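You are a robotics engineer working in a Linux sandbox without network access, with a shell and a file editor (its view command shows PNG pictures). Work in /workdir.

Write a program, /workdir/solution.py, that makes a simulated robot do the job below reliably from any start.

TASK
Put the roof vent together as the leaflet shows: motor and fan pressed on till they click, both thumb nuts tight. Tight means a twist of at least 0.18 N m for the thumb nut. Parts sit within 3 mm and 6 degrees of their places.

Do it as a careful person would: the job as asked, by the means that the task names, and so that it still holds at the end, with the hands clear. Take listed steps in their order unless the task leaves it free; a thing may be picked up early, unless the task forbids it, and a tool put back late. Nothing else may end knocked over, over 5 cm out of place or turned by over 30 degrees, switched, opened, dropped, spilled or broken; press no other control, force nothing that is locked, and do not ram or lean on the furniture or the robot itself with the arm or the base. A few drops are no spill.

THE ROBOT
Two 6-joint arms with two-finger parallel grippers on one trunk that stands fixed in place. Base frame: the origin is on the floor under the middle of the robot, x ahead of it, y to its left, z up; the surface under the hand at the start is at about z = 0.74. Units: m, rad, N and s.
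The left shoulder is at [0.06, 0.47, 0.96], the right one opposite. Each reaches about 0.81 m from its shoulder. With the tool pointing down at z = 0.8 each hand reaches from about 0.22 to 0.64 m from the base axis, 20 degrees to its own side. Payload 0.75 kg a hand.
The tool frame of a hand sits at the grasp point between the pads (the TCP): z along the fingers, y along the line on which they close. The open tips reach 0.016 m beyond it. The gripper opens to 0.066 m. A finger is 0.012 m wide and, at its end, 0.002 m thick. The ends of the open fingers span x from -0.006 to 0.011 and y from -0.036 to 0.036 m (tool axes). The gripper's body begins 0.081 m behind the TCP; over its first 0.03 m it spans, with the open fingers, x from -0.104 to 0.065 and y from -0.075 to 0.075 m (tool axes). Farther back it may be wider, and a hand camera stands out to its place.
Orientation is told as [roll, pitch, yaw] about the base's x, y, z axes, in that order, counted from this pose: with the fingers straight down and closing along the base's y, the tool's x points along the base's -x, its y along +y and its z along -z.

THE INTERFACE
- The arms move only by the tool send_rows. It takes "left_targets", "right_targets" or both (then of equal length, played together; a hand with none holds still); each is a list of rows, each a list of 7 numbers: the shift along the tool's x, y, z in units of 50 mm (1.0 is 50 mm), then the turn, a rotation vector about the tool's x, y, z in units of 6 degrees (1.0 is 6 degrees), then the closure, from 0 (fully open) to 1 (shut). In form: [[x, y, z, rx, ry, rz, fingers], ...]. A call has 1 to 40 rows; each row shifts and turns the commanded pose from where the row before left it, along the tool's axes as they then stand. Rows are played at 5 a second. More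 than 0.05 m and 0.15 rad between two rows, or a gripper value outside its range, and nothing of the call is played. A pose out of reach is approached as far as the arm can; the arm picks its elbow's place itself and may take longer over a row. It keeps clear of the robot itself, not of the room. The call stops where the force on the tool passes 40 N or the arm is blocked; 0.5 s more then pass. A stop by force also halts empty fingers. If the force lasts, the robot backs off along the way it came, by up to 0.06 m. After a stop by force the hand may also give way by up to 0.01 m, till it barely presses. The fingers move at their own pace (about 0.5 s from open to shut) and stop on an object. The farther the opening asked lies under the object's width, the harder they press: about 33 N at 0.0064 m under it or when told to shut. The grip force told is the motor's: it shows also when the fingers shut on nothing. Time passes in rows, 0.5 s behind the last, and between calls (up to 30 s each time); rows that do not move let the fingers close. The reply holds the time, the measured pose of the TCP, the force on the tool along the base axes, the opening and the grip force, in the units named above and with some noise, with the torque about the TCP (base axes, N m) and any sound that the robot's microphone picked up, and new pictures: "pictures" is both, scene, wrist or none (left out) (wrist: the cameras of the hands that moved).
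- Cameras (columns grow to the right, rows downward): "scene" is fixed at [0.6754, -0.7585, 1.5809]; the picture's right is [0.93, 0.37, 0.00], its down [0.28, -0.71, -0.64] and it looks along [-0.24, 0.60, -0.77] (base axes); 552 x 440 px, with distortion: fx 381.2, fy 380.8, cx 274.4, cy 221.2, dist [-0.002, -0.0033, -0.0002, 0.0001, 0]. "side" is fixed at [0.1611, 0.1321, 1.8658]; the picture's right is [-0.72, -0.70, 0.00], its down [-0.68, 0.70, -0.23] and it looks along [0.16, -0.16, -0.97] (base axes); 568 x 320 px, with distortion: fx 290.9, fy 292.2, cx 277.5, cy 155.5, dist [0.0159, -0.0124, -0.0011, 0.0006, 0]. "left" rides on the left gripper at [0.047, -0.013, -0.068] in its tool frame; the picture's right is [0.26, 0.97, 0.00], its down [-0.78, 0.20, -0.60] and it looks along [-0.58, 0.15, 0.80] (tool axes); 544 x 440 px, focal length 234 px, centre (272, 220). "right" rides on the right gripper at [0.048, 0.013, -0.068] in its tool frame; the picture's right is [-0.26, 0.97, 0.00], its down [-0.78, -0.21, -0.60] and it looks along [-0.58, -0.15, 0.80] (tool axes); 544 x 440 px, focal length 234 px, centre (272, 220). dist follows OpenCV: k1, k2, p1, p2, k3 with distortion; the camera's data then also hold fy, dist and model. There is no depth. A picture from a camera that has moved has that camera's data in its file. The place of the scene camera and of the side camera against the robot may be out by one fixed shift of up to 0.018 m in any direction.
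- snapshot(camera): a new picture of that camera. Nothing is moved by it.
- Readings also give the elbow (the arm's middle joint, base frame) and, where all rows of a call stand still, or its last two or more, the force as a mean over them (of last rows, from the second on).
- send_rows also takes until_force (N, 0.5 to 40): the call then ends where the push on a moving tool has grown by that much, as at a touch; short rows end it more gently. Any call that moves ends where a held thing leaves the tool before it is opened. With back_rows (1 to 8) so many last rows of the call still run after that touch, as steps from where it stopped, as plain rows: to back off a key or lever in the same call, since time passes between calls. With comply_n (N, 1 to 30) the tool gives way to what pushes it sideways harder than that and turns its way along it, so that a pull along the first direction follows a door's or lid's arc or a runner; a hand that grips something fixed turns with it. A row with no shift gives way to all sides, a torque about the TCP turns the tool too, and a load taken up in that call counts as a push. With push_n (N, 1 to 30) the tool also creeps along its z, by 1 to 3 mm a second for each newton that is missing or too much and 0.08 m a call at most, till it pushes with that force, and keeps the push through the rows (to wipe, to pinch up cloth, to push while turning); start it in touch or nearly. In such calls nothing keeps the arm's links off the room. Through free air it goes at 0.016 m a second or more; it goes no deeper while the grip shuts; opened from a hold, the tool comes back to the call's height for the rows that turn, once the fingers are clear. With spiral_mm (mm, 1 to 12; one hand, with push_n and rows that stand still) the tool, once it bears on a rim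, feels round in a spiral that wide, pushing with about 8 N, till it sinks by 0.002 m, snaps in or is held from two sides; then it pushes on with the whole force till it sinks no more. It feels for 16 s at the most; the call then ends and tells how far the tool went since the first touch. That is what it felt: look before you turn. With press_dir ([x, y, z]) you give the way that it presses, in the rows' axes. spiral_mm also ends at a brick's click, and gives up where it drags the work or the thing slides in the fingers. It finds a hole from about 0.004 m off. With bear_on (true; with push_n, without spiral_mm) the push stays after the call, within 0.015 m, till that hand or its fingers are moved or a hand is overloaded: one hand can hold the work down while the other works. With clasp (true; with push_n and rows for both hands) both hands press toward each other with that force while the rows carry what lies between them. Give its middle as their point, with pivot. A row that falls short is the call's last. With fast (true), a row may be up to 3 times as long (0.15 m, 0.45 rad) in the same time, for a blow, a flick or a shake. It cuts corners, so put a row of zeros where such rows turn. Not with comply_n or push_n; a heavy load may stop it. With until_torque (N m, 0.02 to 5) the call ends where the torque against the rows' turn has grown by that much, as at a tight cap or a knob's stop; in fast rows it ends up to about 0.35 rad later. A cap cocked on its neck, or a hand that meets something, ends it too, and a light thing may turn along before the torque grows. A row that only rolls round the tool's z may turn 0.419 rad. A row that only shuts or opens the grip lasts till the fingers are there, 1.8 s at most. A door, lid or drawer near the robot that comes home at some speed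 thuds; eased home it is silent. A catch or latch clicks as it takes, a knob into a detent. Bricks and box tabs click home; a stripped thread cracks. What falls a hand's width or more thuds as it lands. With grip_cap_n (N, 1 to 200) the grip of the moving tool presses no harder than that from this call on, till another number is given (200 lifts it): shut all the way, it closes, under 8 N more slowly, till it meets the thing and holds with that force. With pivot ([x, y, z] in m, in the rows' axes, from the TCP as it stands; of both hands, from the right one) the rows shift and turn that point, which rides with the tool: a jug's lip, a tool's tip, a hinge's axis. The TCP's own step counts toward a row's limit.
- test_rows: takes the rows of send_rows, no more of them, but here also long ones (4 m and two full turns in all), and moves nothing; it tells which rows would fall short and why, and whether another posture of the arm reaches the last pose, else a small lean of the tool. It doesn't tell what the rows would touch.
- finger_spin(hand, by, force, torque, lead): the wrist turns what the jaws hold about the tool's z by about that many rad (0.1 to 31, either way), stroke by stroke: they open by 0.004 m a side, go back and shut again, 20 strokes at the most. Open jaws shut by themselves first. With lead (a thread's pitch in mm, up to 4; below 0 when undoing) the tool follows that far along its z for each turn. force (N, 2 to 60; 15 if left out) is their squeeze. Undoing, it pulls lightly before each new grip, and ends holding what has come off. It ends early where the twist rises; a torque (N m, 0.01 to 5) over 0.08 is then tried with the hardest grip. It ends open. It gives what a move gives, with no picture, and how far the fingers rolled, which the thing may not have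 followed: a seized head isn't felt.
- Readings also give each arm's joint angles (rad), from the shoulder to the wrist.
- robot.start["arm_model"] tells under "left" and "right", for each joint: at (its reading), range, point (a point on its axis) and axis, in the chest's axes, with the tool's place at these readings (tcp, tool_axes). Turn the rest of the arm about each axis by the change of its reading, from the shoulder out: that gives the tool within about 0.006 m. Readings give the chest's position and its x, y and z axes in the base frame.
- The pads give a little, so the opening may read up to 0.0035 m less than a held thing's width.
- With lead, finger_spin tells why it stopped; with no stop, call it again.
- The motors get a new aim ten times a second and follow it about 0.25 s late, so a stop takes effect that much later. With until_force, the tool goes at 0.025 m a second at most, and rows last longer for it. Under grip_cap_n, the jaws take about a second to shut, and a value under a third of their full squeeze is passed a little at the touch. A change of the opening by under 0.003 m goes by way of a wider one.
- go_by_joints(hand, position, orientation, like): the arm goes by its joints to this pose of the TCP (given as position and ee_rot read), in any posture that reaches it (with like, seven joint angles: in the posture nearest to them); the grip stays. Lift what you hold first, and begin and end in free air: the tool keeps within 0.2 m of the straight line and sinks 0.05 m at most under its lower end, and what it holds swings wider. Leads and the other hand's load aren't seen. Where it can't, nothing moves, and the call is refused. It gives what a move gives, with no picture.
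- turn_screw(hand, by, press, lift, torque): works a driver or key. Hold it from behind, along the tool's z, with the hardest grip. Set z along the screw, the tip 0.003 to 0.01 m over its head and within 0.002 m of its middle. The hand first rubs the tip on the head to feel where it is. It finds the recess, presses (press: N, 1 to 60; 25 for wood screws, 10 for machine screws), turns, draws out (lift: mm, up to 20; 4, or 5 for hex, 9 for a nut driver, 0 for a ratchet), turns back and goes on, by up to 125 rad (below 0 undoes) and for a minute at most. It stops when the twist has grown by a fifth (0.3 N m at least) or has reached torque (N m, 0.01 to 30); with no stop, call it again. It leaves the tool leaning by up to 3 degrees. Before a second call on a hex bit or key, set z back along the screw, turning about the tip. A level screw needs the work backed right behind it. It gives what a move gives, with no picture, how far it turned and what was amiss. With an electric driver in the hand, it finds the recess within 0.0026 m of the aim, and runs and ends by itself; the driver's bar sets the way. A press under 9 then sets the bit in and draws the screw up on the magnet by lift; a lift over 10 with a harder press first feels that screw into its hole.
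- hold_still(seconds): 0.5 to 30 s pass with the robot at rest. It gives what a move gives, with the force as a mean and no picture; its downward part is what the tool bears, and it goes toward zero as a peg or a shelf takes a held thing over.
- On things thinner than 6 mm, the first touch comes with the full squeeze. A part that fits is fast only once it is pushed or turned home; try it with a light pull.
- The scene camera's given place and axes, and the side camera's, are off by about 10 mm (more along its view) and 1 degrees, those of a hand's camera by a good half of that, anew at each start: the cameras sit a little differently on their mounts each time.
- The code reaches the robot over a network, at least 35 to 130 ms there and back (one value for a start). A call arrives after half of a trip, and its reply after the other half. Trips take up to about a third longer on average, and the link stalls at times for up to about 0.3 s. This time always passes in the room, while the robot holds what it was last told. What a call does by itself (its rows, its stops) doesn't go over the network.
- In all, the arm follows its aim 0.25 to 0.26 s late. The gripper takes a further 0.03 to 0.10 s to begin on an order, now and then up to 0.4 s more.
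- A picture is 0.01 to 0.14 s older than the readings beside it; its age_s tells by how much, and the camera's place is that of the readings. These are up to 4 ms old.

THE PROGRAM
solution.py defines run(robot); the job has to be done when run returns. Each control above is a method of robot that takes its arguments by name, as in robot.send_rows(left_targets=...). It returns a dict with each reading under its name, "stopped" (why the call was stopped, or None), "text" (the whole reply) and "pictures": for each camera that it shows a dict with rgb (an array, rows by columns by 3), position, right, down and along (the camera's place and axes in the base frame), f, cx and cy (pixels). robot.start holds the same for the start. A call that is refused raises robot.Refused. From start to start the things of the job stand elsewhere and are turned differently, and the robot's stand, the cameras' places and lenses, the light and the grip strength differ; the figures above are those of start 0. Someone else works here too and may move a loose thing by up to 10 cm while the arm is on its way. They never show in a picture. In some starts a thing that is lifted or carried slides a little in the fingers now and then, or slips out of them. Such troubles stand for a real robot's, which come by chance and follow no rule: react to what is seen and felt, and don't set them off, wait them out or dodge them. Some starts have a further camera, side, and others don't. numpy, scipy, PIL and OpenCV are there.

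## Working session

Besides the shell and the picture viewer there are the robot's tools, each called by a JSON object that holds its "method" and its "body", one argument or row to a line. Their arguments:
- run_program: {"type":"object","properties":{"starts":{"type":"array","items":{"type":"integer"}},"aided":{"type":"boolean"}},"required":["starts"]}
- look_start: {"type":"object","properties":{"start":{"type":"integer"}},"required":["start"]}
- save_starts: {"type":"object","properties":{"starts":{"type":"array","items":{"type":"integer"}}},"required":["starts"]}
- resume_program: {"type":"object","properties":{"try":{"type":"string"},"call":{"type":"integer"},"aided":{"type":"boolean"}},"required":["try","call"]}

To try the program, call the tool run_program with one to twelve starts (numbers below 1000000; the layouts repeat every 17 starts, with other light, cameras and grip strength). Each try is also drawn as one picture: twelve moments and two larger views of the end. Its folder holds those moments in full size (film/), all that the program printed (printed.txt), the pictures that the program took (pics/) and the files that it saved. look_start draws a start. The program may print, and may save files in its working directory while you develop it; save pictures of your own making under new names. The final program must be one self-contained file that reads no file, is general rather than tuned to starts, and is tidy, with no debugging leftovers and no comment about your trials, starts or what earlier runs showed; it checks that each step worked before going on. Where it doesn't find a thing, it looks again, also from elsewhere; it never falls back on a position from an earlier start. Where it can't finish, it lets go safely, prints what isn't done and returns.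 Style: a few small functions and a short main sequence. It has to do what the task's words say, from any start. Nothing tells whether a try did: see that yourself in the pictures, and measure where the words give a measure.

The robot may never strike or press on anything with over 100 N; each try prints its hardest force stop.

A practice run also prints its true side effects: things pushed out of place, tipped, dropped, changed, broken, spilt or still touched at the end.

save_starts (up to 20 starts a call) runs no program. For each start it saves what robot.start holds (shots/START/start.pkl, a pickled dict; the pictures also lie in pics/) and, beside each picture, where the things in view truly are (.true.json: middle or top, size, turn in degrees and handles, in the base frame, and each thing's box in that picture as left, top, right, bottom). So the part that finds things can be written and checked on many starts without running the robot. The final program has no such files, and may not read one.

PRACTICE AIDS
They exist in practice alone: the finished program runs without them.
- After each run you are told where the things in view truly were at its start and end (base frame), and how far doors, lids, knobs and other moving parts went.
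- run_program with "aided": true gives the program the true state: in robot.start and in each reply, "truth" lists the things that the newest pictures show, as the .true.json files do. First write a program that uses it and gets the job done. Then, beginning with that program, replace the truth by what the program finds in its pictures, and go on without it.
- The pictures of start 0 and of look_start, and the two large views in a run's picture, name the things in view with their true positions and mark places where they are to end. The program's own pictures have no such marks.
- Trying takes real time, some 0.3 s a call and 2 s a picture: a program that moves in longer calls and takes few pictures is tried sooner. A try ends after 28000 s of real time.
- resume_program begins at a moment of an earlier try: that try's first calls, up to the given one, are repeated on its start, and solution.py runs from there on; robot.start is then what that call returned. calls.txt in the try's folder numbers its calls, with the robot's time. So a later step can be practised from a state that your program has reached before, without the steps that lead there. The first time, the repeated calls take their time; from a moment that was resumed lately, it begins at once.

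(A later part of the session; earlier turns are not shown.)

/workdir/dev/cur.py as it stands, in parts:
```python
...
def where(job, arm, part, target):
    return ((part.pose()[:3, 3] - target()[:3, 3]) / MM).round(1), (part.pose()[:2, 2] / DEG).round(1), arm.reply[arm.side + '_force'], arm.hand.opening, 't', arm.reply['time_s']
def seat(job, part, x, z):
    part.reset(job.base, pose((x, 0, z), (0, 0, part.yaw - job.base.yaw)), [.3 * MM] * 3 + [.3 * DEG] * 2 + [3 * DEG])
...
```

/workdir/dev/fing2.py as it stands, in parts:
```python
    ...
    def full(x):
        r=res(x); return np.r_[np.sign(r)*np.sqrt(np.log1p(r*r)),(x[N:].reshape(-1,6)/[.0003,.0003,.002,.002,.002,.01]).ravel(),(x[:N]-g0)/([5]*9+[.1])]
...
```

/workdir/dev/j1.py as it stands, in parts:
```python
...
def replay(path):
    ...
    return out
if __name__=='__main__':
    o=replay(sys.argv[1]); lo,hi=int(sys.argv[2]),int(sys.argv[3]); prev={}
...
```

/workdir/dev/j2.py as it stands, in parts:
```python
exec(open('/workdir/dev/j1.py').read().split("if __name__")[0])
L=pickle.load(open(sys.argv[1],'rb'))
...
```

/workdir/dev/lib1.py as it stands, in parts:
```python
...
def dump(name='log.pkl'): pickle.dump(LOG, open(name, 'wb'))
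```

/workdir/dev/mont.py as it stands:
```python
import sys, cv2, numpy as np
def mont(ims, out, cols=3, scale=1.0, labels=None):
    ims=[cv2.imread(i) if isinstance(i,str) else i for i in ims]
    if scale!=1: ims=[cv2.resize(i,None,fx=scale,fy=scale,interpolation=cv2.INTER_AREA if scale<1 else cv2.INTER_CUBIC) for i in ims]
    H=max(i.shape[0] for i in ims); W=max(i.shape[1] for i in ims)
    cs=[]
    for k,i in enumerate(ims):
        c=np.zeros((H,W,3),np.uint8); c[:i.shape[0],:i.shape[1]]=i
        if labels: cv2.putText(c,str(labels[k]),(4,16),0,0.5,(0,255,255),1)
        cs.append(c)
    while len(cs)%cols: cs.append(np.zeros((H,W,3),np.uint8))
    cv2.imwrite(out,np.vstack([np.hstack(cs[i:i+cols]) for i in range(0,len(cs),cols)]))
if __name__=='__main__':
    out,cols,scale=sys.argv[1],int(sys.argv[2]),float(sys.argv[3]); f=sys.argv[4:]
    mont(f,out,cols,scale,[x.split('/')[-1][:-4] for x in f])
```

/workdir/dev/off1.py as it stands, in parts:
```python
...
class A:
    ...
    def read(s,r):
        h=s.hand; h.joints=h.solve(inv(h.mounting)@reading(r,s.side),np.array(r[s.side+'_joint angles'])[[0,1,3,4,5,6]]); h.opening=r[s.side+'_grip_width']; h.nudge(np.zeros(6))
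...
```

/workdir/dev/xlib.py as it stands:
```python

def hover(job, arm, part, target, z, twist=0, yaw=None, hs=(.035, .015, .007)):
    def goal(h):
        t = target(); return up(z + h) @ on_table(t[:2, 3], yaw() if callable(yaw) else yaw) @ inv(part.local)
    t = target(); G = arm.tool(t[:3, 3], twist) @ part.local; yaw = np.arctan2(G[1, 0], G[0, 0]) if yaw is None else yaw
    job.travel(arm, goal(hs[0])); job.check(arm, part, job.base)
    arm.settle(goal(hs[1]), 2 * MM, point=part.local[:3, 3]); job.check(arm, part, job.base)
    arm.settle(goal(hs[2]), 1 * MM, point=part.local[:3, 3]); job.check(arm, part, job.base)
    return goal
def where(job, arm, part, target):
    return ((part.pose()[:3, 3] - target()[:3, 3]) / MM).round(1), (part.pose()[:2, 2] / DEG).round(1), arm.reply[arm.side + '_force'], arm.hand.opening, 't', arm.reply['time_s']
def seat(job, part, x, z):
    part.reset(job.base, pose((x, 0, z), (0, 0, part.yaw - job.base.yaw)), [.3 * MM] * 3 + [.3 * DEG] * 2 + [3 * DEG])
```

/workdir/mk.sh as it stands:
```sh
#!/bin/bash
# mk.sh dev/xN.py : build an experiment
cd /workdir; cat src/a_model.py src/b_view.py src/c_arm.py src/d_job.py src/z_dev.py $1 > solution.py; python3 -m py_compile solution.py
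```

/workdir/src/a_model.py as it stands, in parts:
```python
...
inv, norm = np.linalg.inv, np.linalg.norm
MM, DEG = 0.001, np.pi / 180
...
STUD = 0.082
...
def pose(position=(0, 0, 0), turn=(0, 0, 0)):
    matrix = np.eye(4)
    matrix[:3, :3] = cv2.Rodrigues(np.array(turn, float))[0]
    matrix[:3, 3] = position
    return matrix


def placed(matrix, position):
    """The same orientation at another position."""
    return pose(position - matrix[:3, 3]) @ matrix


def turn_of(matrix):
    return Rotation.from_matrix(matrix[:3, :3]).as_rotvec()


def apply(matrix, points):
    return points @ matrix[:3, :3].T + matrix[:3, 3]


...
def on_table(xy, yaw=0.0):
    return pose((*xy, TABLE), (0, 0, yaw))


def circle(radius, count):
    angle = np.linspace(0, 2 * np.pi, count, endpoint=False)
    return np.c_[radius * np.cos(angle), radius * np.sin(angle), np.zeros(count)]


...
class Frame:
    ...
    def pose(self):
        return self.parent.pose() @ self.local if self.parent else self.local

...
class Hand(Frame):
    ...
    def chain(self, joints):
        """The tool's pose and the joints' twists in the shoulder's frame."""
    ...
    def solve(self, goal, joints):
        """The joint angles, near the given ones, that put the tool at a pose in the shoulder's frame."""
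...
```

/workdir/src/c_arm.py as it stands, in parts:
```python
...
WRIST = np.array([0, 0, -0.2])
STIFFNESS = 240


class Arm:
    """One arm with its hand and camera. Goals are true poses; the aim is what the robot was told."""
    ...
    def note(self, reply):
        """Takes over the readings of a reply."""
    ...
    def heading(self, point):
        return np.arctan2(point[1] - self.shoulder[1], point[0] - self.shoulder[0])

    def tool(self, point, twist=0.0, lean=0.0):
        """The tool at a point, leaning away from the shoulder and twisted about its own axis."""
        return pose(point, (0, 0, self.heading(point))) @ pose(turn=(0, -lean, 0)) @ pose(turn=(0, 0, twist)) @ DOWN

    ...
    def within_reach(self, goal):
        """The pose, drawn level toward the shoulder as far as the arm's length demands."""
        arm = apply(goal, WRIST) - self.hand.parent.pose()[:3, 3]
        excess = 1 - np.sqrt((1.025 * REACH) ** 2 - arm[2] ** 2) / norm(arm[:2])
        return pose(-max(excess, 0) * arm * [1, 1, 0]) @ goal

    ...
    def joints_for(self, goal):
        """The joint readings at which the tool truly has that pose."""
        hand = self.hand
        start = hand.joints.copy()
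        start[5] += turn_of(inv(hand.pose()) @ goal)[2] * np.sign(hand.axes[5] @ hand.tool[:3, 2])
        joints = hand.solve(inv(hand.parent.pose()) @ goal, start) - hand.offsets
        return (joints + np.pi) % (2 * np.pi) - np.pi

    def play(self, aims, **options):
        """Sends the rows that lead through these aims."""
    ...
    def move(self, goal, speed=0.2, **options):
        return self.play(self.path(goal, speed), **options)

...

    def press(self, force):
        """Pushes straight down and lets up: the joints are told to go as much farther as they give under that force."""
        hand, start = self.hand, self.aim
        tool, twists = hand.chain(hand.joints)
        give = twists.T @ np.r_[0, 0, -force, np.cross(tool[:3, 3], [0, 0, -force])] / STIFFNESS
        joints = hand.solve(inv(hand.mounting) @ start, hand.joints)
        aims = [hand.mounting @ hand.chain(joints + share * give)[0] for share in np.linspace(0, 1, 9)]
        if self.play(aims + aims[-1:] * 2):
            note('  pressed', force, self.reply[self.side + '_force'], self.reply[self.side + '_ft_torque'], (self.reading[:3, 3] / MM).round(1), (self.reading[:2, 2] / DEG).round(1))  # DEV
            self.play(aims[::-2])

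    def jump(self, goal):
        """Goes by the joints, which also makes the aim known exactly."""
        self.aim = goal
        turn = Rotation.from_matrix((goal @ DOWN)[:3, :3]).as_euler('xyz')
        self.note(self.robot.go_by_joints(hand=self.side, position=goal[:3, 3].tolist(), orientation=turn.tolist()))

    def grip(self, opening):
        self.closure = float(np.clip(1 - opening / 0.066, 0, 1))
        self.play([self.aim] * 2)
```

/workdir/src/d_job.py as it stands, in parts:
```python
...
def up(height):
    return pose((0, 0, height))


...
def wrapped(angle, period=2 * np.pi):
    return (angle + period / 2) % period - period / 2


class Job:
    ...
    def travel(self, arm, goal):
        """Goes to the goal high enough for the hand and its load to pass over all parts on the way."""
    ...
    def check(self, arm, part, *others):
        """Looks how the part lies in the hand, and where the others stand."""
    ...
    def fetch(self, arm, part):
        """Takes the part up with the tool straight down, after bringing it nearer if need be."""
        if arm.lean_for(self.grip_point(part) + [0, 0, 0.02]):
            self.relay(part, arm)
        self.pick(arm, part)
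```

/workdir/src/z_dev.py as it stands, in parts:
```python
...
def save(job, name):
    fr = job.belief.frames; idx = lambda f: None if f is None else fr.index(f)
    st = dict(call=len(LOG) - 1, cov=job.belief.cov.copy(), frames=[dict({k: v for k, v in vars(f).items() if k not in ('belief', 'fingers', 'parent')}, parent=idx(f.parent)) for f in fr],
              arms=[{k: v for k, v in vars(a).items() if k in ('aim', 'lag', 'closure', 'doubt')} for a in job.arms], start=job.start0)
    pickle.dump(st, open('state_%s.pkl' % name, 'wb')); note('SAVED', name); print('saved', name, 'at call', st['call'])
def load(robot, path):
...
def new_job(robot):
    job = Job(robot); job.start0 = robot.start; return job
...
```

```bash
cd /workdir && python3 - <<'E'
import pickle
L=pickle.load(open('runs/021_start2/log.pkl','rb'))
for k in range(3):
    n,kw,r=L[k]; print(k,n,kw,r['time_s'],r['left_position'],r['left_grip_width'],r['left_force'],[x for x in r.get('truth') or [] if 'motor' in x['name']])
E
sed -n 215,219p runs/021_start2/calls.txt; ls runs/021_start2/film; cd runs/015_start2; python3 ../../dev/mont.py ../../view/m.jpg 2 0.75 o078* o084*
```

```text
0 start {} 284.2 [0.368, -0.0058, 0.8184] 0.0347 [0.4, 1.2, 1.6] [{'name': 'fan motor', 'centre': [0.365, -0.003, 0.795], 'size': [0.036, 0.036, 0.041], 'yaw': -157.0, 'tilt': 5, 'foot_top_z': [0.772, 0.818]}]
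1 send_rows {'left_targets': [[-5.551115123125783e-16, 0.0, 0.0, -2.091251332615133e-17, -1.0568123534305814e-17, 3.149736931816491e-16, 0.24242424242424243], [-5.551115123125783e-16, 0.0, 0.0, -2.091251332615133e-17, -1.0568123534305814e-17, 3.149736931816491e-16, 0.24242424242424243]]} 285.4 [0.3678, -0.0056, 0.8184] 0.0496 [-0.9, 1.3, -0.2] [{'name': 'fan motor', 'centre': [0.352, -0.03, 0.77], 'size': [0.036, 0.036, 0.041], 'yaw': 150.0, 'tilt': 90, 'foot_top_z': [0.745, 0.795]}]
2 send_rows {'left_targets': [[0.0019999666668329974, -0.010195069100310539, -0.19972996945719412, -2.091251332615133e-17, -1.0568123534305814e-17, 3.149736931816491e-16, 0.24242424242424243], [0.0019999666668324423, -0.010195069100309984, -0.19972996945719412, -2.091251332615133e-17, -1.0568123534305814e-17, 3.149736931816491e-16, 0.24242424242424243], [0.001999966666831887, -0.010195069100309428, -0.19972996945719412, -2.091251332615133e-17, -1.0568123534305814e-17, 3.149736931816491e-16, 0.24242424242424243], [0.0019999666668329974, -0.010195069100309984, -0.19972996945719412, -2.091251332615133e-17, -1.0568123534305814e-17, 3.149736931816491e-16, 0.24242424242424243], [0.001999966666831887, -0.010195069100309984, -0.19972996945719412, -2.091251332615133e-17, -1.0568123534305814e-17, 3.149736931816491e-16, 0.24242424242424243]]} 287.0 [0.3658, -0.0023, 0.8532] 0.0496 [-0.9, 0.2, -2.1] [{'name': 'fan motor', 'centre': [0.352, -0.03, 0.77], 'size': [0.036, 0.036, 0.041], 'yaw': 150.0, 'tilt': 90, 'foot_top_z': [0.745, 0.795]}]
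215 277.5 s send_rows
216 278.2 s send_rows
217 284.2 s send_rows
218 285.4 s send_rows
219 287.0 s send_rows
00_181s.png
01_193s.png
02_203s.png
03_214s.png
04_226s.png
05_244s.png
06_271s.png
07_287s.png
08_303s.png
09_321s.png
10_338s.png
11_342s.png
```

View /workdir/view/m.jpg

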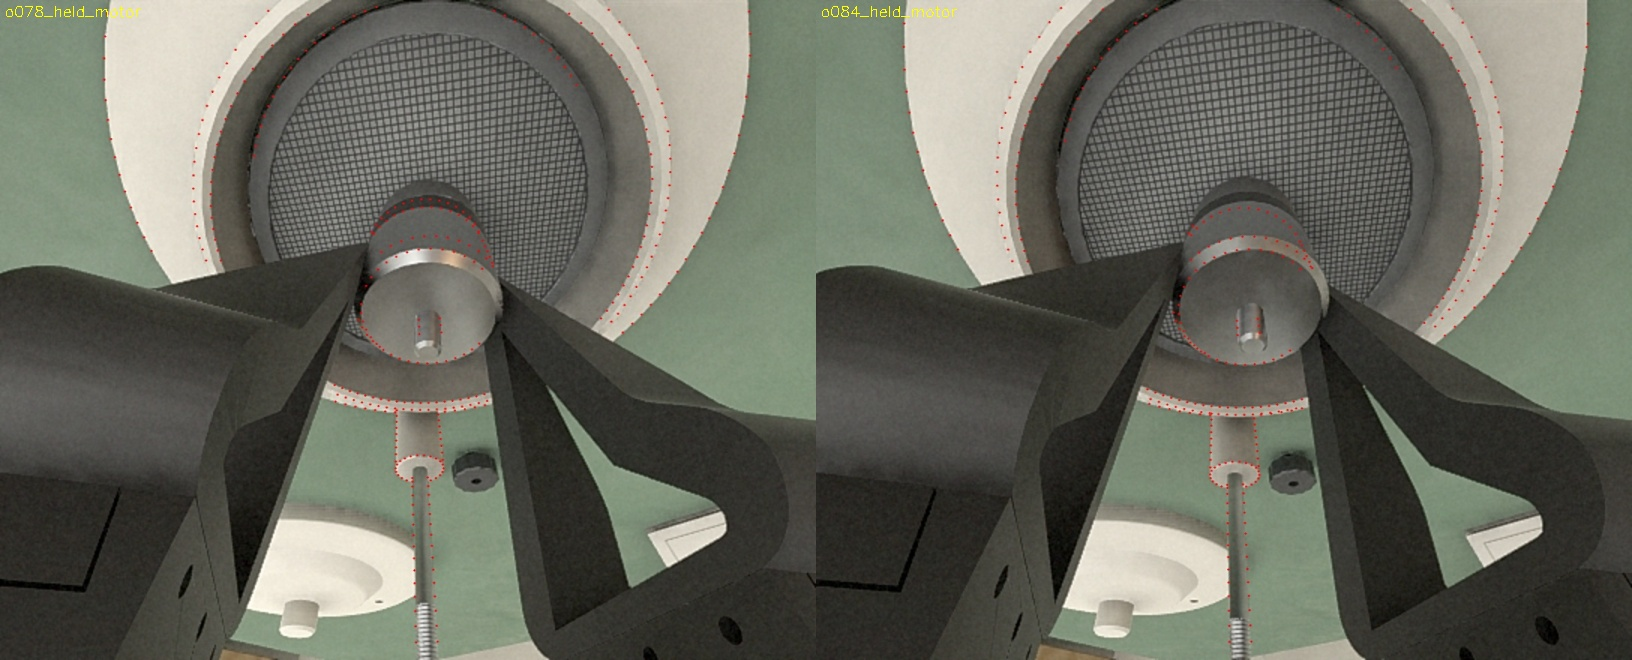

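```bash
cd /workdir && cat > dev/x10.py <<'E'
def main(robot):
    job = new_job(robot); arm = job.arms[0]; h = arm.hand
    job.arms[1].jump(job.arms[1].rest); arm.jump(arm.tool(np.array([.34, 0, .9]))); arm.play([arm.aim] * 10)
    q = h.solve(inv(h.mounting) @ arm.aim, h.joints); q0 = q.copy(); rec = []
    def go(qs, tag):
        arm.play([h.mounting @ h.chain(x)[0] for x in qs]); rec.append((tag, arm.reply['time_s'], qs[-1] - q0, h.joints - q0, arm.reply['left_force'], arm.reply['left_ft_torque']))
    for j in range(6):
        for d in [1] * 6 + [0] * 3 + [-1] * 12 + [0] * 3 + [1] * 6:
            q = q + np.eye(6)[j] * d * .25 * DEG; go([q], 'j%d' % j)
    rng = np.random.default_rng(0); A = np.array([.5, 1., 1.3, .5, .9, .5]) * DEG
    for n, hold in ((8, 1), (6, 2), (0, 1)):
        for k in range(8):
            q = q0 + rng.normal(size=6) * .5 * DEG
            go([q + A * (-1) ** i * (1.6 - 1.4 * i / n) for i in range(n) for _ in range(hold)] + [q] * 2, 'd%d' % n); go([q], 'w%d' % n)
    pickle.dump(rec, open('rec.pkl', 'wb'))
E
./mk.sh dev/x10.py
```

```text
(no output)
```

{"method": "run_program", "body": {
  "starts": [2],
  "aided": true
}}

```text
start 2: the program ran to its end; ended at 143 s after 184 calls; force stops 0; side effects: none; picture: runs/022_start2/film.png
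truly, at the start (base frame, m): vent base middle [0.474, 0.087, 0.794], turned 84.0 degrees; fly screen middle [0.496, 0.324, 0.749], turned -87.0 degrees; vent dome middle [0.544, -0.27, 0.765], turned 6.0 degrees; spacer middle [0.635, -0.077, 0.76], turned 35.0 degrees; spacer middle [0.339, -0.252, 0.76], turned -79.0 degrees; fan motor middle [0.273, 0.093, 0.76], turned -155.0 degrees; fan middle [0.345, 0.409, 0.753], turned -160.0 degrees; thumb nut middle [0.508, -0.069, 0.747], turned 5.0 degrees; thumb nut middle [0.343, -0.09, 0.747], turned 164.0 degrees
truly, at the end (base frame, m): vent base middle [0.474, 0.087, 0.794], turned 84.0 degrees; fly screen middle [0.496, 0.324, 0.749], turned -87.0 degrees; vent dome middle [0.544, -0.27, 0.765], turned 6.0 degrees; spacer middle [0.635, -0.077, 0.76], turned 35.0 degrees; spacer middle [0.339, -0.252, 0.76], turned -79.0 degrees; fan motor middle [0.273, 0.093, 0.76], turned -155.0 degrees; fan middle [0.345, 0.409, 0.753], turned -160.0 degrees; thumb nut middle [0.508, -0.069, 0.747], turned 5.0 degrees; thumb nut middle [0.343, -0.09, 0.747], turned 164.0 degrees
 getattr(s._r, name)(**kw); s.keep(name, kw, r)
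           ~~~~~~~~~~~~^^
Refused: row 2 steps farther than a row can; nothing moved
```

```bash
cd /workdir && cat > dev/j3.py <<'E'
import pickle,sys,numpy as np,cv2
np.set_printoptions(suppress=True,linewidth=200,precision=2)
rec=pickle.load(open(sys.argv[1],'rb')); D=180/np.pi
W=1500;H=150; im=np.full((6*H,W,3),255,np.uint8)
for j in range(6):
    for col,idx in (((200,0,0),2),((0,0,255),3)):
        pts=np.array([(k*W/len(rec),j*H+H/2-r[idx][j]*D*30) for k,r in enumerate(rec)])
        cv2.polylines(im,[np.int32(pts)],False,col,1,cv2.LINE_AA)
        for p in pts: cv2.circle(im,(int(p[0]),int(p[1])),2,col,-1)
    cv2.line(im,(0,j*H),(W,j*H),(0,0,0),1)
cv2.imwrite('view/m.png',im)
for t in ('d8','w8','d6','w6','d0','w0'):
    e=np.array([r[2]-r[3] for r in rec if r[0]==t])*D; print(t,e.mean(0),e.std(0))
E
python3 dev/j3.py runs/022_start2/rec.pkl
```

```text
Traceback (most recent call last):
  File "/workdir/dev/j3.py", line 3, in <module>
    rec=pickle.load(open(sys.argv[1],'rb')); D=180/np.pi
                    ~~~~^^^^^^^^^^^^^^^^^^
FileNotFoundError: [Errno 2] No such file or directory: 'runs/022_start2/rec.pkl'
```

View /workdir/view/m.png

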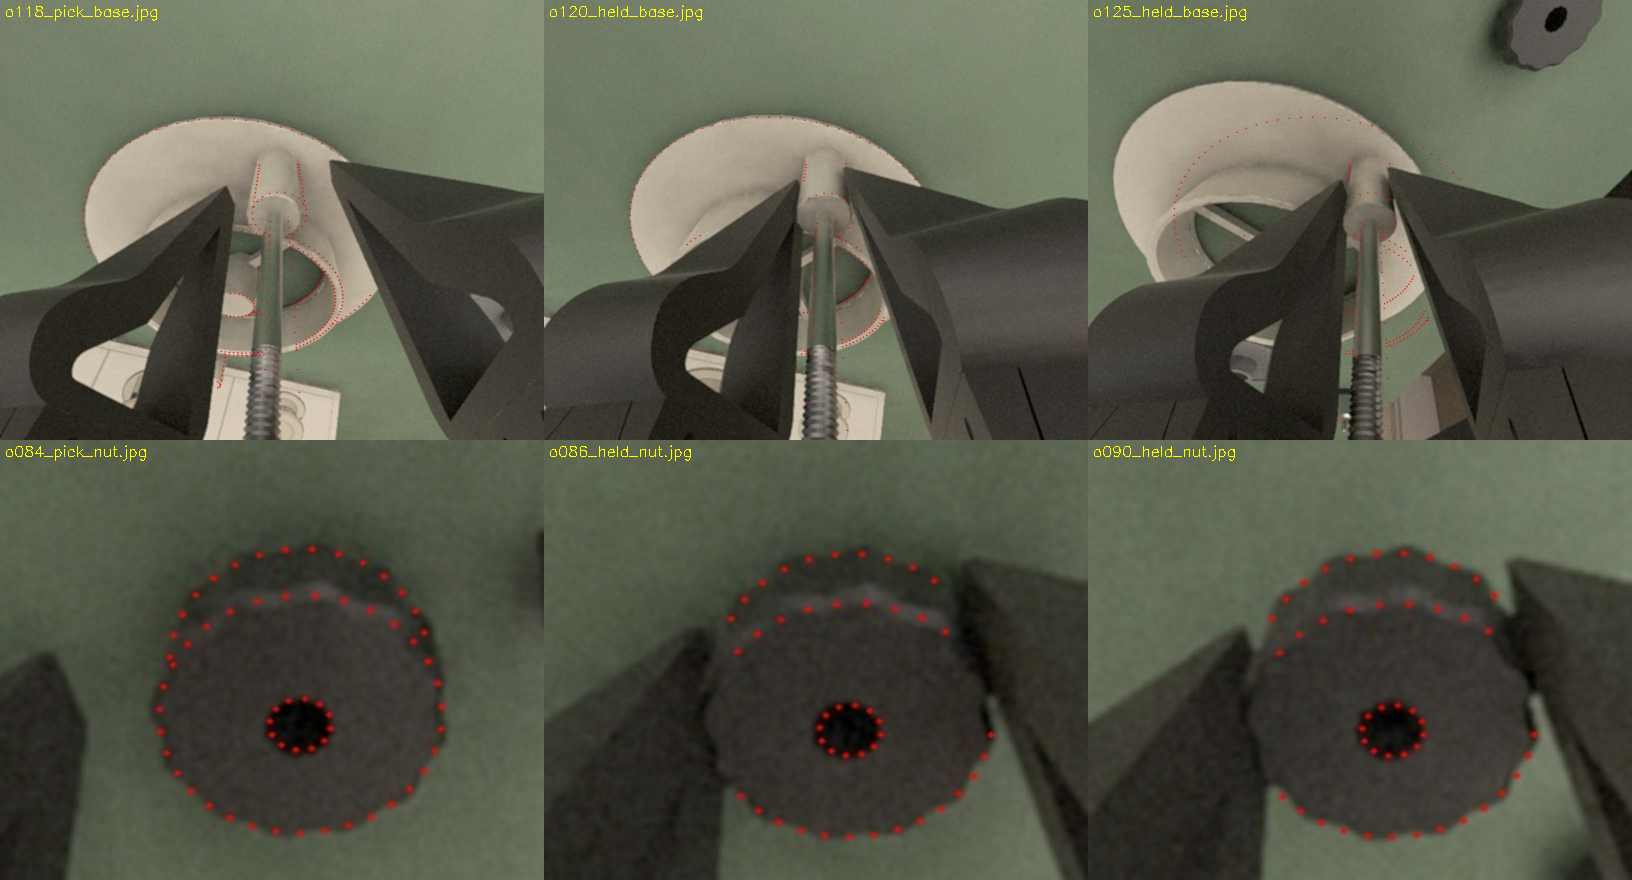

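```bash
cd /workdir && cat > dev/j3.py <<'E'
exec(open('/workdir/dev/j1.py').read().split("if __name__")[0])
o=[e for e in replay(sys.argv[1]) if e['side']=='left' and e['k']>=int(sys.argv[2])]; D=180/np.pi; q0=o[0]['qc']
W=1500;H=140; im=np.full((6*H,W,3),255,np.uint8)
for j in range(6):
    for col,idx in (((200,0,0),'qc'),((0,0,255),'q')):
        pts=np.array([(k*W/len(o),j*H+H/2-(r[idx][j]-q0[j])*D*28) for k,r in enumerate(o)])
        cv2.polylines(im,[np.int32(pts)],False,col,1,cv2.LINE_AA)
        for p in pts: cv2.circle(im,(int(p[0]),int(p[1])),2,col,-1)
    cv2.line(im,(0,j*H),(W,j*H),(0,0,0),1)
cv2.imwrite('view/m.png',im)
E
python3 dev/j3.py runs/022_start2/log.pkl 3
```

```text
(no output)
```

View /workdir/view/m.png

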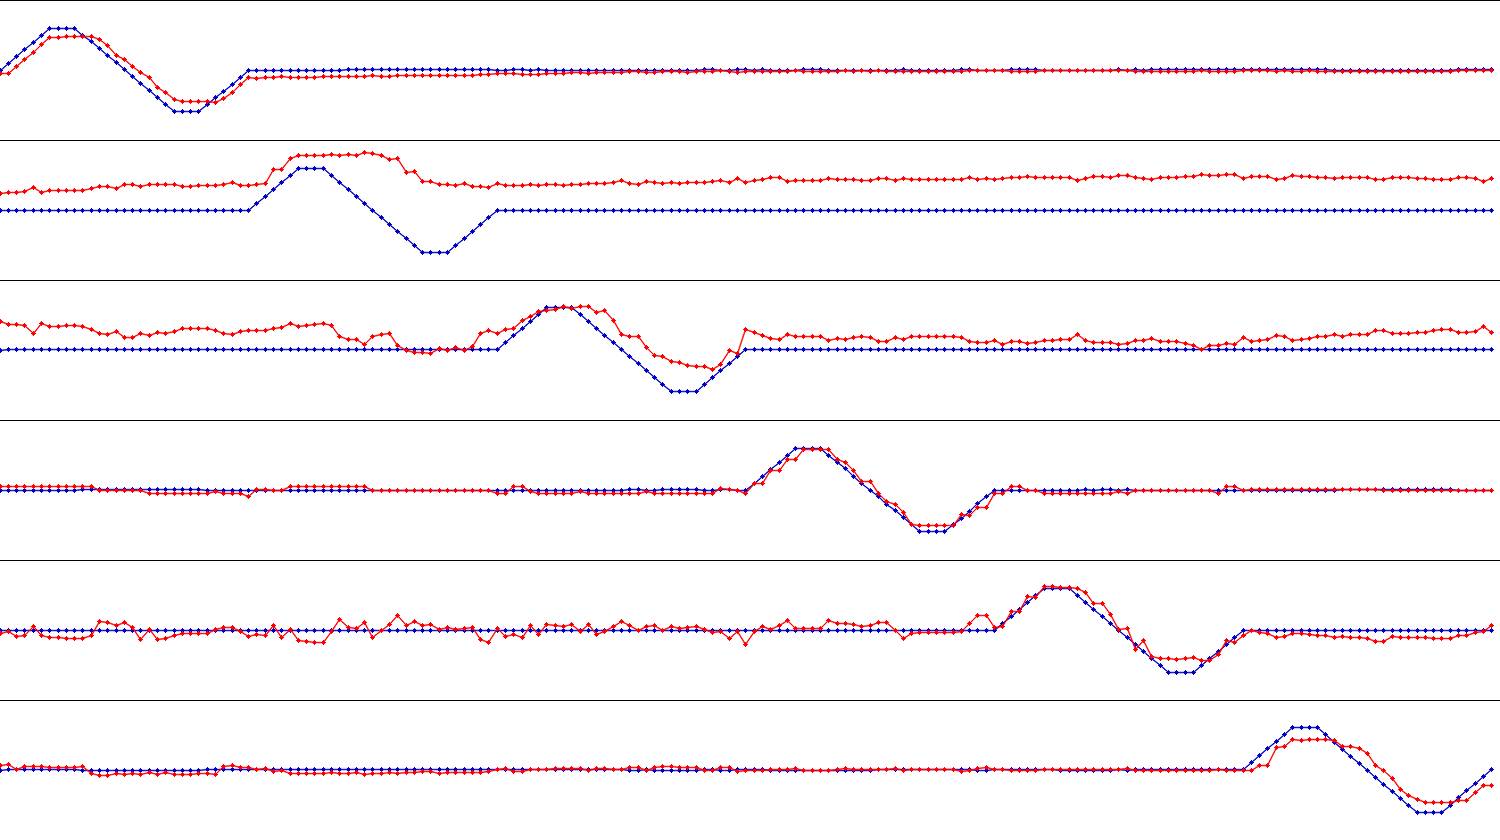

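```bash
cd /workdir && python3 - <<'E'
s=open('src/c_arm.py').read()
s=s.replace('''    def press(self''','''    def steer(self, goal, point, drop):
        """One short step down and toward the goal, with the joints led through their slack."""
        hand, here = self.hand, self.hand.pose()
        turn = turn_of(goal @ inv(here))
        turn[:2] *= 0.5 * (norm(turn[:2]) > 0.8 * DEG)
        miss = apply(goal, point) - apply(here, point)
        wanted = placed(pose(turn=turn) @ here, apply(here, point) + [*(GAIN * miss[:2]), -drop]) @ pose(-point)
        step = wrapped(self.joints_for(wanted) - hand.joints)
        lead = wrapped(hand.solve(inv(hand.mounting) @ self.aim, hand.joints) - hand.joints)
        lead = np.where((abs(step) > SLACK[0]) & (lead * np.sign(step) < SLACK[1]), SLACK[1] * np.sign(step), lead)
        self.play([hand.mounting @ hand.chain(hand.joints + step + lead)[0]] * ROWS)

    def press(self''').replace("STIFFNESS = 240","""STIFFNESS = 240
GAIN, ROWS = 0.8, 1
# For each joint: the least step for which it is led through its slack, and half of that slack.
SLACK = np.array([[0.025, np.inf, np.inf, np.inf, np.inf, 0.15], [0.2, 0, 0, 0, 0, 0.3]]) * DEG""")
open('src/c_arm.py','w').write(s)
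E
cat > dev/x10.py <<'E'
def main(robot):
    global GAIN, ROWS
    job = new_job(robot); rng = np.random.default_rng(0); point = np.array([0, 0, .03]); rec = []
    for arm in job.arms: arm.jump(arm.rest)
    for arm in job.arms:
        for GAIN, ROWS, drop in ((.8, 1, .003), (.5, 1, .003), (.8, 2, .003), (.5, 1, .002)) * 2:
            goal = arm.tool(np.array([.30, 0, .89]) + rng.normal(size=3) * [.01, .02, .0]); arm.move(up(.05) @ arm.tool(np.array([.35, .2 * arm.sign, .92]))); arm.move(up(.05) @ goal); arm.move(up(.03) @ goal); tr = []
            for k in range(30):
                miss = apply(goal, point) - apply(arm.hand.pose(), point); a = arm.heading(goal[:3, 3]); tr.append([*apply(pose(turn=(0, 0, -a)), miss) / MM, *turn_of(goal @ inv(arm.hand.pose())) / DEG, arm.reply[arm.side + '_force'][2]])
                if miss[2] > 0: break
                arm.steer(goal, point, drop)
            rec.append((arm.side, GAIN, ROWS, drop, np.array(tr)))
        arm.move(arm.rest)
    pickle.dump(rec, open('rec.pkl', 'wb'))
E
cat > dev/j4.py <<'E'
import pickle,sys,numpy as np
np.set_printoptions(suppress=True,linewidth=220,precision=1)
for f in sys.argv[1:]:
  for side,g,r,d,tr in pickle.load(open(f,'rb')):
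    print(side[0],g,r,d,'rad',tr[:,0].round(1)); print('            tan',tr[:,1].round(1),'z0',tr[0,2].round(),'turn',tr[-1,3:6],'fz',tr[3:,6].min(),tr[3:,6].max())
E
./mk.sh dev/x10.py
```

```text
(no output)
```

{"method": "run_program", "body": {
  "starts": [2],
  "aided": true
}}

```text
start 2: the program ran to its end; ended at 241 s after 251 calls; force stops 0; side effects: none; picture: runs/023_start2/film.png
truly, at the start (base frame, m): vent base middle [0.474, 0.087, 0.794], turned 84.0 degrees; fly screen middle [0.496, 0.324, 0.749], turned -87.0 degrees; vent dome middle [0.544, -0.27, 0.765], turned 6.0 degrees; spacer middle [0.635, -0.077, 0.76], turned 35.0 degrees; spacer middle [0.339, -0.252, 0.76], turned -79.0 degrees; fan motor middle [0.273, 0.093, 0.76], turned -155.0 degrees; fan middle [0.345, 0.409, 0.753], turned -160.0 degrees; thumb nut middle [0.508, -0.069, 0.747], turned 5.0 degrees; thumb nut middle [0.343, -0.09, 0.747], turned 164.0 degrees
truly, at the end (base frame, m): vent base middle [0.474, 0.087, 0.794], turned 84.0 degrees; fly screen middle [0.496, 0.324, 0.749], turned -87.0 degrees; vent dome middle [0.544, -0.27, 0.765], turned 6.0 degrees; spacer middle [0.635, -0.077, 0.76], turned 35.0 degrees; spacer middle [0.339, -0.252, 0.76], turned -79.0 degrees; fan motor middle [0.273, 0.093, 0.76], turned -155.0 degrees; fan middle [0.345, 0.409, 0.753], turned -160.0 degrees; thumb nut middle [0.508, -0.069, 0.747], turned 5.0 degrees; thumb nut middle [0.343, -0.09, 0.747], turned 164.0 degrees
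```

```bash
cd /workdir && python3 dev/j4.py runs/023_start2/rec.pkl; grep -v settle runs/023_start2/notes.txt | head
```

```text
l 0.8 1 0.003 rad [ 0.9  1.1 -0.1  0.5 -0.6 -0.4  1.   1.   0.1 -1.2 -0.9 -0.1]
            tan [ 1.4  1.6  1.6 -1.1 -0.9 -0.1  0.3  0.5  0.1  0.2  0.1 -0. ] z0 -32.0 turn [-0.  -0.2  0.1] fz 0.6 2.0
l 0.5 1 0.003 rad [ 2.7  2.4 -0.8 -0.4 -0.4  0.2  0.1 -0.2 -0.3 -0.5 -0.3 -0.2  0.6]
            tan [ 0.3  0.3  0.1  0.4  0.5  0.5  0.4  0.1  0.1 -0.1  0.2  0.1  0. ] z0 -34.0 turn [-0.2 -0.2 -0.1] fz 0.4 2.1
l 0.8 2 0.003 rad [ 2.3  4.  -1.1 -0.2 -2.2  0.2  0.4 -0.  -1.6 -0.8 -0.2  0.6]
            tan [-0.9 -0.6 -0.5  0.9  0.7  0.1  0.5 -0.3 -0.6 -0.5  0.1 -0.2] z0 -35.0 turn [-0.2  0.  -0.2] fz -0.5 1.8
l 0.5 1 0.002 rad [ 2.3  4.4 -0.9 -0.8 -1.5 -1.1 -0.1  0.5  1.6  1.   0.6 -0.1 -1.8 -0.2 -0.1 -0.3 -0.7  0.9]
            tan [-0.9 -0.7 -1.2 -1.9 -1.5 -0.9  0.5 -0.1  0.7 -0.3 -0.3 -0.4 -0.3 -0.3 -0.6 -0.6 -0.5 -1.2] z0 -33.0 turn [ 0.1  0.2 -0.1] fz 0.0 2.5
l 0.8 1 0.003 rad [ 1.   0.9 -0.  -0.1  0.3 -0.   1.2 -0.4  0.  -0.5 -0.6 -0.6  0.2]
            tan [-1.8 -2.5 -1.4 -0.2  0.8  1.1  0.3 -0.1 -0.1  0.2  0.   0.2  0.3] z0 -35.0 turn [ 0.  -0.1  0.2] fz -0.1 2.2
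l 0.5 1 0.003 rad [ 1.   2.1  1.9  1.1  0.6 -1.3 -2.4 -0.3  0.2 -0.1  0.6 -0.1]
            tan [-0.7 -1.  -0.8 -0.8 -0.9  0.3  0.8  0.3  0.4  0.4  0.3  0. ] z0 -35.0 turn [ 0.3 -0.   0.1] fz 0.1 2.6
l 0.8 2 0.003 rad [ 2.   2.8 -1.5 -0.9  0.2  0.1  1.3  1.7 -2.6 -1.5  1.4]
            tan [-1.  -1.  -0.8 -0.1  0.9  0.2  0.4  0.6  0.3  0.2 -0.3] z0 -33.0 turn [-0.2  0.   0.1] fz -0.4 1.3
l 0.5 1 0.002 rad [ 1.3  2.9 -0.4  1.  -0.  -0.1  0.4  0.8  0.8  0.8 -0.4 -1.3 -1.7 -0.2  0.2 -0.5 -0.3]
            tan [-1.  -0.9  1.3  0.9  0.7  0.2  0.7  0.  -0.1  0.1 -0.2 -0.1 -0.2  0.1 -0.5 -0.5 -0.3] z0 -32.0 turn [-0.2 -0.2  0.1] fz 0.4 1.7
r 0.8 1 0.003 rad [-0.5  1.1  0.4  0.2  0.6  0.2  0.5  0.7  0.4 -0.8 -0.8  0.4]
            tan [ 0.4  0.3  0.1  0.2  0.4 -0.1 -1.   0.3  0.5  0.4 -0.  -0.2] z0 -33.0 turn [ 0.6 -0.3 -0. ] fz 0.6 2.2
r 0.5 1 0.003 rad [ 0.7  0.5 -0.   1.8  0.2 -0.2 -0.  -0.2  0.3  0.2  0.7 -0.2 -0.7]
            tan [ 0.8  0.3  0.4  0.3  0.3  0.3  0.5  0.4 -0.4 -0.3 -0.3 -0.4 -0.2] z0 -33.0 turn [ 0.  0. -0.] fz 0.6 2.4
r 0.8 2 0.003 rad [ 1.8  1.8 -0.9 -0.6 -0.3 -0.6  0.6  0.5 -0.2  0.2 -0.2  0. ]
            tan [ 1.6  1.4 -1.2 -1.5 -1.  -0.6  0.1  0.6  0.6 -0.   0.1  0.3] z0 -33.0 turn [ 0.5 -0.2 -0.2] fz 0.6 2.1
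r 0.5 1 0.002 rad [ 2.   1.8  1.9  0.2 -0.2 -0.7 -0.1  0.5 -0.1 -0.4  0.4 -0.8 -0.3  0.3  1.  -0.5 -0.7 -1.2]
            tan [-1.4 -1.2 -1.2 -1.  -0.5  0.   0.6  0.6  0.7 -0.1  0.2  0.3  0.  -0.6 -0.7 -0.6 -0.3 -0.3] z0 -35.0 turn [-0.3  0.  -0.1] fz 0.2 1.7
r 0.8 1 0.003 rad [ 2.5  3.1  0.2 -2.1 -0.8 -0.4 -0.1 -0.5 -0.1 -0.   0.1  0.1]
            tan [-0.9 -0.9 -0.7 -0.4  0.   0.4  0.6  0.6  0.  -0.1 -0.7 -0.8] z0 -34.0 turn [ 0.4 -0.2 -0. ] fz 0.9 2.0
r 0.5 1 0.003 rad [ 1.6  0.7  0.8  0.2 -0.3  0.5  0.   0.2  0.1  0.1  0.  -0.5 -1. ]
            tan [ 1.2  1.   0.9  0.4 -0.4 -0.4 -0.3 -0.6 -0.3 -0.3 -0.4 -0.2 -0.1] z0 -32.0 turn [ 0.4 -0.3 -0.1] fz 0.2 2.5
r 0.8 2 0.003 rad [ 1.9  2.5  0.2 -1.1 -0.3  0.2 -0.3  0.4 -0.   0.4 -0.1 -0.4]
            tan [ 0.5  0.3 -0.1 -0.2 -0.   0.3  0.4  0.1 -0.5 -1.2 -0.9 -0.1] z0 -31.0 turn [ 0.1  0.1 -0.1] fz -0.3 2.0
r 0.5 1 0.002 rad [ 0.7  1.4  2.7  0.8  0.7  1.5  1.4  1.2 -1.5 -1.  -0.6 -0.6 -0.3 -0.5  0.3]
            tan [-0.3 -0.3 -0.4 -0.4 -0.4 -0.3 -0.3 -0.2 -0.3  0.3  0.2  0.1  0.6  0.4 -0.2] z0 -29.0 turn [-0.3  0.1 -0.1] fz -1.6 2.5
```

```bash
cd /workdir && sed -i 's/^GAIN, ROWS = 0.8, 1/GAIN, ROWS = 0.65, 1/' src/c_arm.py && cat >> dev/xlib.py <<'E'
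def descend(job, arm, part, goal, depth, looks=(), others=()):
    """goal(): tool pose at which the part just meets its seat's mouth"""
    point = part.local[:3, 3]; looks = list(looks); last = 1
    for k in range(50):
        miss = apply(goal(), part.local[:3, 3]) - part.pose()[:3, 3]; f = arm.reply[arm.side + '_force']
        note('   down', (miss / MM).round(1), (turn_of(goal() @ inv(arm.hand.pose())) / DEG).round(1), f)
        if looks and -miss[2] < looks[0]: looks.pop(0); job.check(arm, part, *others)
        if miss[2] > depth or f[2] > 5.5: break
        arm.steer(goal(), part.local[:3, 3], .003)
    return miss[2]
E
cat > dev/x11.py <<'E'
def T(robot, *names): return [(x['name'][-6:], x['centre'], x['yaw'], x['foot_top_z'], x['tilt']) for x in robot.truth if x['name'] in names]
def main(robot):
    job = load(robot, '/workdir/runs/017_start2/state_spacer_done_right.pkl'); base, dome = job.parts[:2]; arm = job.arms[1]
    arm.jump(arm.reading); arm.lag = np.array([0, 0, .008, 0, 0, 0]); arm.closure = 0
    site = arm.within_reach(arm.tool(apply(base.pose(), np.array([0, 0, .097 + .05 + .01]))))
    job.travel(arm, site); job.check(arm, base); note(T(robot, 'vent base'), base.xy, base.yaw / DEG)
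    job.fetch(arm, dome)
    G = site @ dome.local; turn = wrapped(np.arctan2(G[1, 0], G[0, 0]) - base.yaw + np.pi / 2, np.pi) - np.pi / 2; flip = wrapped(np.arctan2(G[1, 0], G[0, 0]) - base.yaw - turn)
    flip = 0 if np.cos(np.arctan2(G[1, 0], G[0, 0]) - base.yaw) > 0 else np.pi
    goal = lambda: base.pose() @ pose((0, 0, .097), (0, 0, flip)) @ inv(dome.local)
    back = (arm.shoulder - site[:3, 3]) * [1, 1, 0]; back *= .13 / norm(back)
    job.travel(arm, pose(back) @ up(.04) @ goal()); job.check(arm, dome, base); note(T(robot, 'vent base', 'vent dome'), base.xy, base.yaw / DEG, dome.xy, dome.yaw / DEG)
    arm.move(up(.045) @ goal()); arm.move(up(.03) @ goal()); save(job, 'dome')
    for k in range(4):
        d = descend(job, arm, dome, goal, .017, (.025,)); job.check(arm, dome); note(T(robot, 'vent base', 'vent dome'), base.xy, base.yaw / DEG, dome.xy, dome.yaw / DEG)
        if d > .012: break
        arm.move(up(.03) @ goal())
    else: return
    arm.grip(.05); seat(job, dome, 0, .078); arm.move(up(.08) @ arm.hand.pose()); job.check(arm, dome); note(T(robot, 'vent base', 'vent dome')); save(job, 'dome_done')
E
cat dev/xlib.py dev/x11.py > dev/cur.py; ./mk.sh dev/cur.py
```

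```text
(no output)
```

{"method": "resume_program", "body": {
  "try": "017_start2",
  "call": 388,
  "aided": true
}}

```text
start 2: the program ran to its end; ended at 544 s after 48 calls; force stops 0; side effects: none; picture: runs/024_start2/film.png
truly, at the start (base frame, m): vent base middle [0.474, 0.087, 0.794], turned 84.0 degrees; fly screen middle [0.496, 0.324, 0.749], turned -87.0 degrees; vent dome middle [0.544, -0.27, 0.765], turned 6.0 degrees; spacer middle [0.635, -0.077, 0.76], turned 35.0 degrees; spacer middle [0.339, -0.252, 0.76], turned -79.0 degrees; fan motor middle [0.273, 0.093, 0.76], turned -155.0 degrees; fan middle [0.345, 0.409, 0.753], turned -160.0 degrees; thumb nut middle [0.508, -0.069, 0.747], turned 5.0 degrees; thumb nut middle [0.343, -0.09, 0.747], turned 164.0 degrees
truly, at the end (base frame, m): vent base middle [0.37, 0.003, 0.794], turned 138.0 degrees; fly screen middle [0.369, 0.004, 0.758], turned -125.0 degrees; vent dome middle [0.37, 0.003, 0.845], turned -42.0 degrees; spacer middle [0.308, 0.057, 0.81], turned 60.0 degrees; spacer middle [0.43, -0.052, 0.81], turned -68.0 degrees; fan motor middle [0.369, 0.003, 0.787], turned -156.0 degrees; fan middle [0.368, 0.004, 0.81], turned 156.0 degrees; thumb nut middle [0.508, -0.069, 0.747], turned 5.0 degrees; thumb nut middle [0.313, -0.138, 0.747], turned 165.0 degrees
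saved dome at call 28
saved dome_done at call 48
```

```bash
cd /workdir && grep -v "settle" runs/024_start2/notes.txt | cut -c1-260; ls runs/024_start2/o*
```

```text
#4   sight base 0.81 [ 0.7 -0.1]
#4   held [368.7   7.8 739.9] [0.  0.1] z -0.1
#4 [('t base', [0.37, 0.003, 0.794], 138.0, [0.74, 0.849], 0)] [0.36872129 0.00775192] -41.85164243544449
#8   sight dome 0.81 [0.7 5.1]
#12   sight dome 0.77 [ 0.6 -0. ]
#21   sight dome 0.78 [-1.  -0.9]
#22   width 0.0272
#23   sight dome 0.71 [-1.1  0. ]
#23   held [ 6.2  0.  52.4] [-0.1 -0.2] z 0.5
#26   sight dome 0.7 [-0.   0.4]
#26   sight base 0 [-0. -0.]
#26   held [ 6.1  0.3 52.4] [ 0.3 -0.1] z 135.5
#26 [('t base', [0.37, 0.003, 0.794], 138.0, [0.74, 0.849], 0), ('t dome', [0.305, -0.106, 0.901], -42.0, [0.873, 0.928], 1)] [0.36851851 0.00732632] -41.86909937772157 [ 0.30419608 -0.10201236] -41.60470656546641
#28 SAVED dome
#28    down [ -6.7   0.1 -35.6] [-0.1  1.1  0.1] [0.2, 1.2, -0.1]
#29    down [ -3.7   0.9 -27.9] [ 0.3  0.6 -0. ] [2.0, 2.7, -0.1]
#30    down [ -2.2   0.1 -25.6] [0.4 0.5 0.1] [2.4, 2.5, 0.1]
#31    down [  0.1   1.1 -18.3] [0.9 0.2 0.1] [3.0, 3.3, -1.7]
#32   sight dome 0.67 [-0.6  0.5]
#32   held [ 6.   0.3 52.9] [0.3 0.1] z 114.7
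#33    down [  0.9   0.2 -10.9] [ 0.8 -0.1 -0.3] [2.5, 6.0, -1.6]
#34    down [  0.9   0.1 -10.8] [ 0.7 -0.1  0.1] [-0.8, -1.1, -2.1]
#35    down [  0.1  -0.7 -11.1] [0.5 0.1 0.1] [-0.6, -1.1, -1.5]
#36    down [-0.5 -1.5 -8.4] [0.4 0.1 0.2] [1.7, 4.0, -0.5]
#37    down [ 0.7  0.1 -1.7] [ 0.6 -0.1 -0.3] [2.9, 6.1, -0.4]
#38    down [0.9 1.  0.9] [ 0.9 -0.2  0.1] [-2.6, -4.9, -2.5]
#39    down [-1.2  0.1  5.5] [0.3 0.2 0.2] [3.0, 5.9, -1.7]
#40    down [-0.3  0.8  9.1] [ 0.5 -0.   0.2] [3.5, 4.3, -1.5]
#41    down [ 0.6 -0.3 11.8] [ 0.2 -0.1 -0.3] [4.0, 5.8, -1.3]
#42    down [ 1.2 -0.2 14.2] [ 0.1 -0.2 -0.2] [3.5, 5.6, -0.4]
#43    down [ 0.4 -0.8 14.4] [0.  0.  0.2] [3.4, 3.3, -0.9]
#44    down [ 0.4 -0.5 17.3] [-0.1  0.1  0.2] [3.0, 6.1, 3.1]
#45   sight dome 0.73 [0. 0.]
#45   held [ 5.8  0.3 52.9] [0.6 0.1] z 79.6
#45 [('t base', [0.37, 0.003, 0.794], 138.0, [0.74, 0.849], 0), ('t dome', [0.37, 0.003, 0.845], -42.0, [0.82, 0.871], 0)] [0.36851855 0.00732637] -41.869089948613215 [0.36846254 0.00808843] -41.54944196227705
#48   sight dome 0.76 [ 0.7 -0. ]
#48   held [-0.1 -0.1 78.6] [-0.3 -0.2] z 78.6
#48 [('t base', [0.37, 0.003, 0.794], 138.0, [0.74, 0.849], 0), ('t dome', [0.37, 0.003, 0.845], -42.0, [0.82, 0.87], 0)]
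#48 SAVED dome_done
runs/024_start2/o004_held_base.jpg
runs/024_start2/o008_pick_dome.jpg
runs/024_start2/o012_pick_dome.jpg
runs/024_start2/o021_pick_dome.jpg
runs/024_start2/o023_held_dome.jpg
runs/024_start2/o026_held_dome.jpg
runs/024_start2/o032_held_dome.jpg
runs/024_start2/o045_held_dome.jpg
runs/024_start2/o048_held_dome.jpg
```

```bash
cd /workdir/runs/024_start2 && python3 ../../dev/mont.py ../../view/m.jpg 2 0.7 o026* o048*; cd /workdir; cat > dev/x12.py <<'E'
def T(robot, *names): return [(x['name'][-6:], x['centre'], x['yaw'], x['foot_top_z'], x['tilt']) for x in robot.truth if x['name'] in names]
def main(robot):
    job = load(robot, '/workdir/runs/024_start2/state_dome_done.pkl'); base, dome = job.parts[:2]; arm = job.arms[1]; nut = job.parts[7]
    arm.jump(arm.reading); arm.lag = np.array([0, 0, .008, 0, 0, 0]); arm.closure = 0
    job.fetch(arm, nut); x = job.side(arm) * STUD; t = apply(base.pose(), np.array([x, 0, 0]))
    G = arm.tool(t) @ nut.local; yaw = np.arctan2(G[1, 0], G[0, 0])
    goal = lambda: up(.109) @ on_table(apply(base.pose(), np.array([x, 0, 0]))[:2], yaw) @ inv(nut.local)
    job.travel(arm, up(.05) @ goal()); job.check(arm, nut, dome, base); arm.move(up(.03) @ goal())
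    d = descend(job, arm, nut, goal, .01, (.025, .012), (dome, base)); job.check(arm, nut, dome, base); note(T(robot, 'thumb nut', 'vent base')); save(job, 'nut')
    for k in range(4):
        arm.note(robot.finger_spin(hand=arm.side, by=15., force=15, torque=.25, lead=1.)); note(arm.reply['right_position'], arm.reply['right_force'], arm.reply['time_s'], arm.hand.opening); arm.aim = arm.reading; arm.closure = 1 - arm.hand.opening / .066
        job.check(arm, dome); note(T(robot, 'thumb nut', 'vent base'))
        if 'twist' in arm.reply['text']: break
E
cat dev/xlib.py dev/x12.py > dev/cur.py; ./mk.sh dev/cur.py
```

```text
(no output)
```

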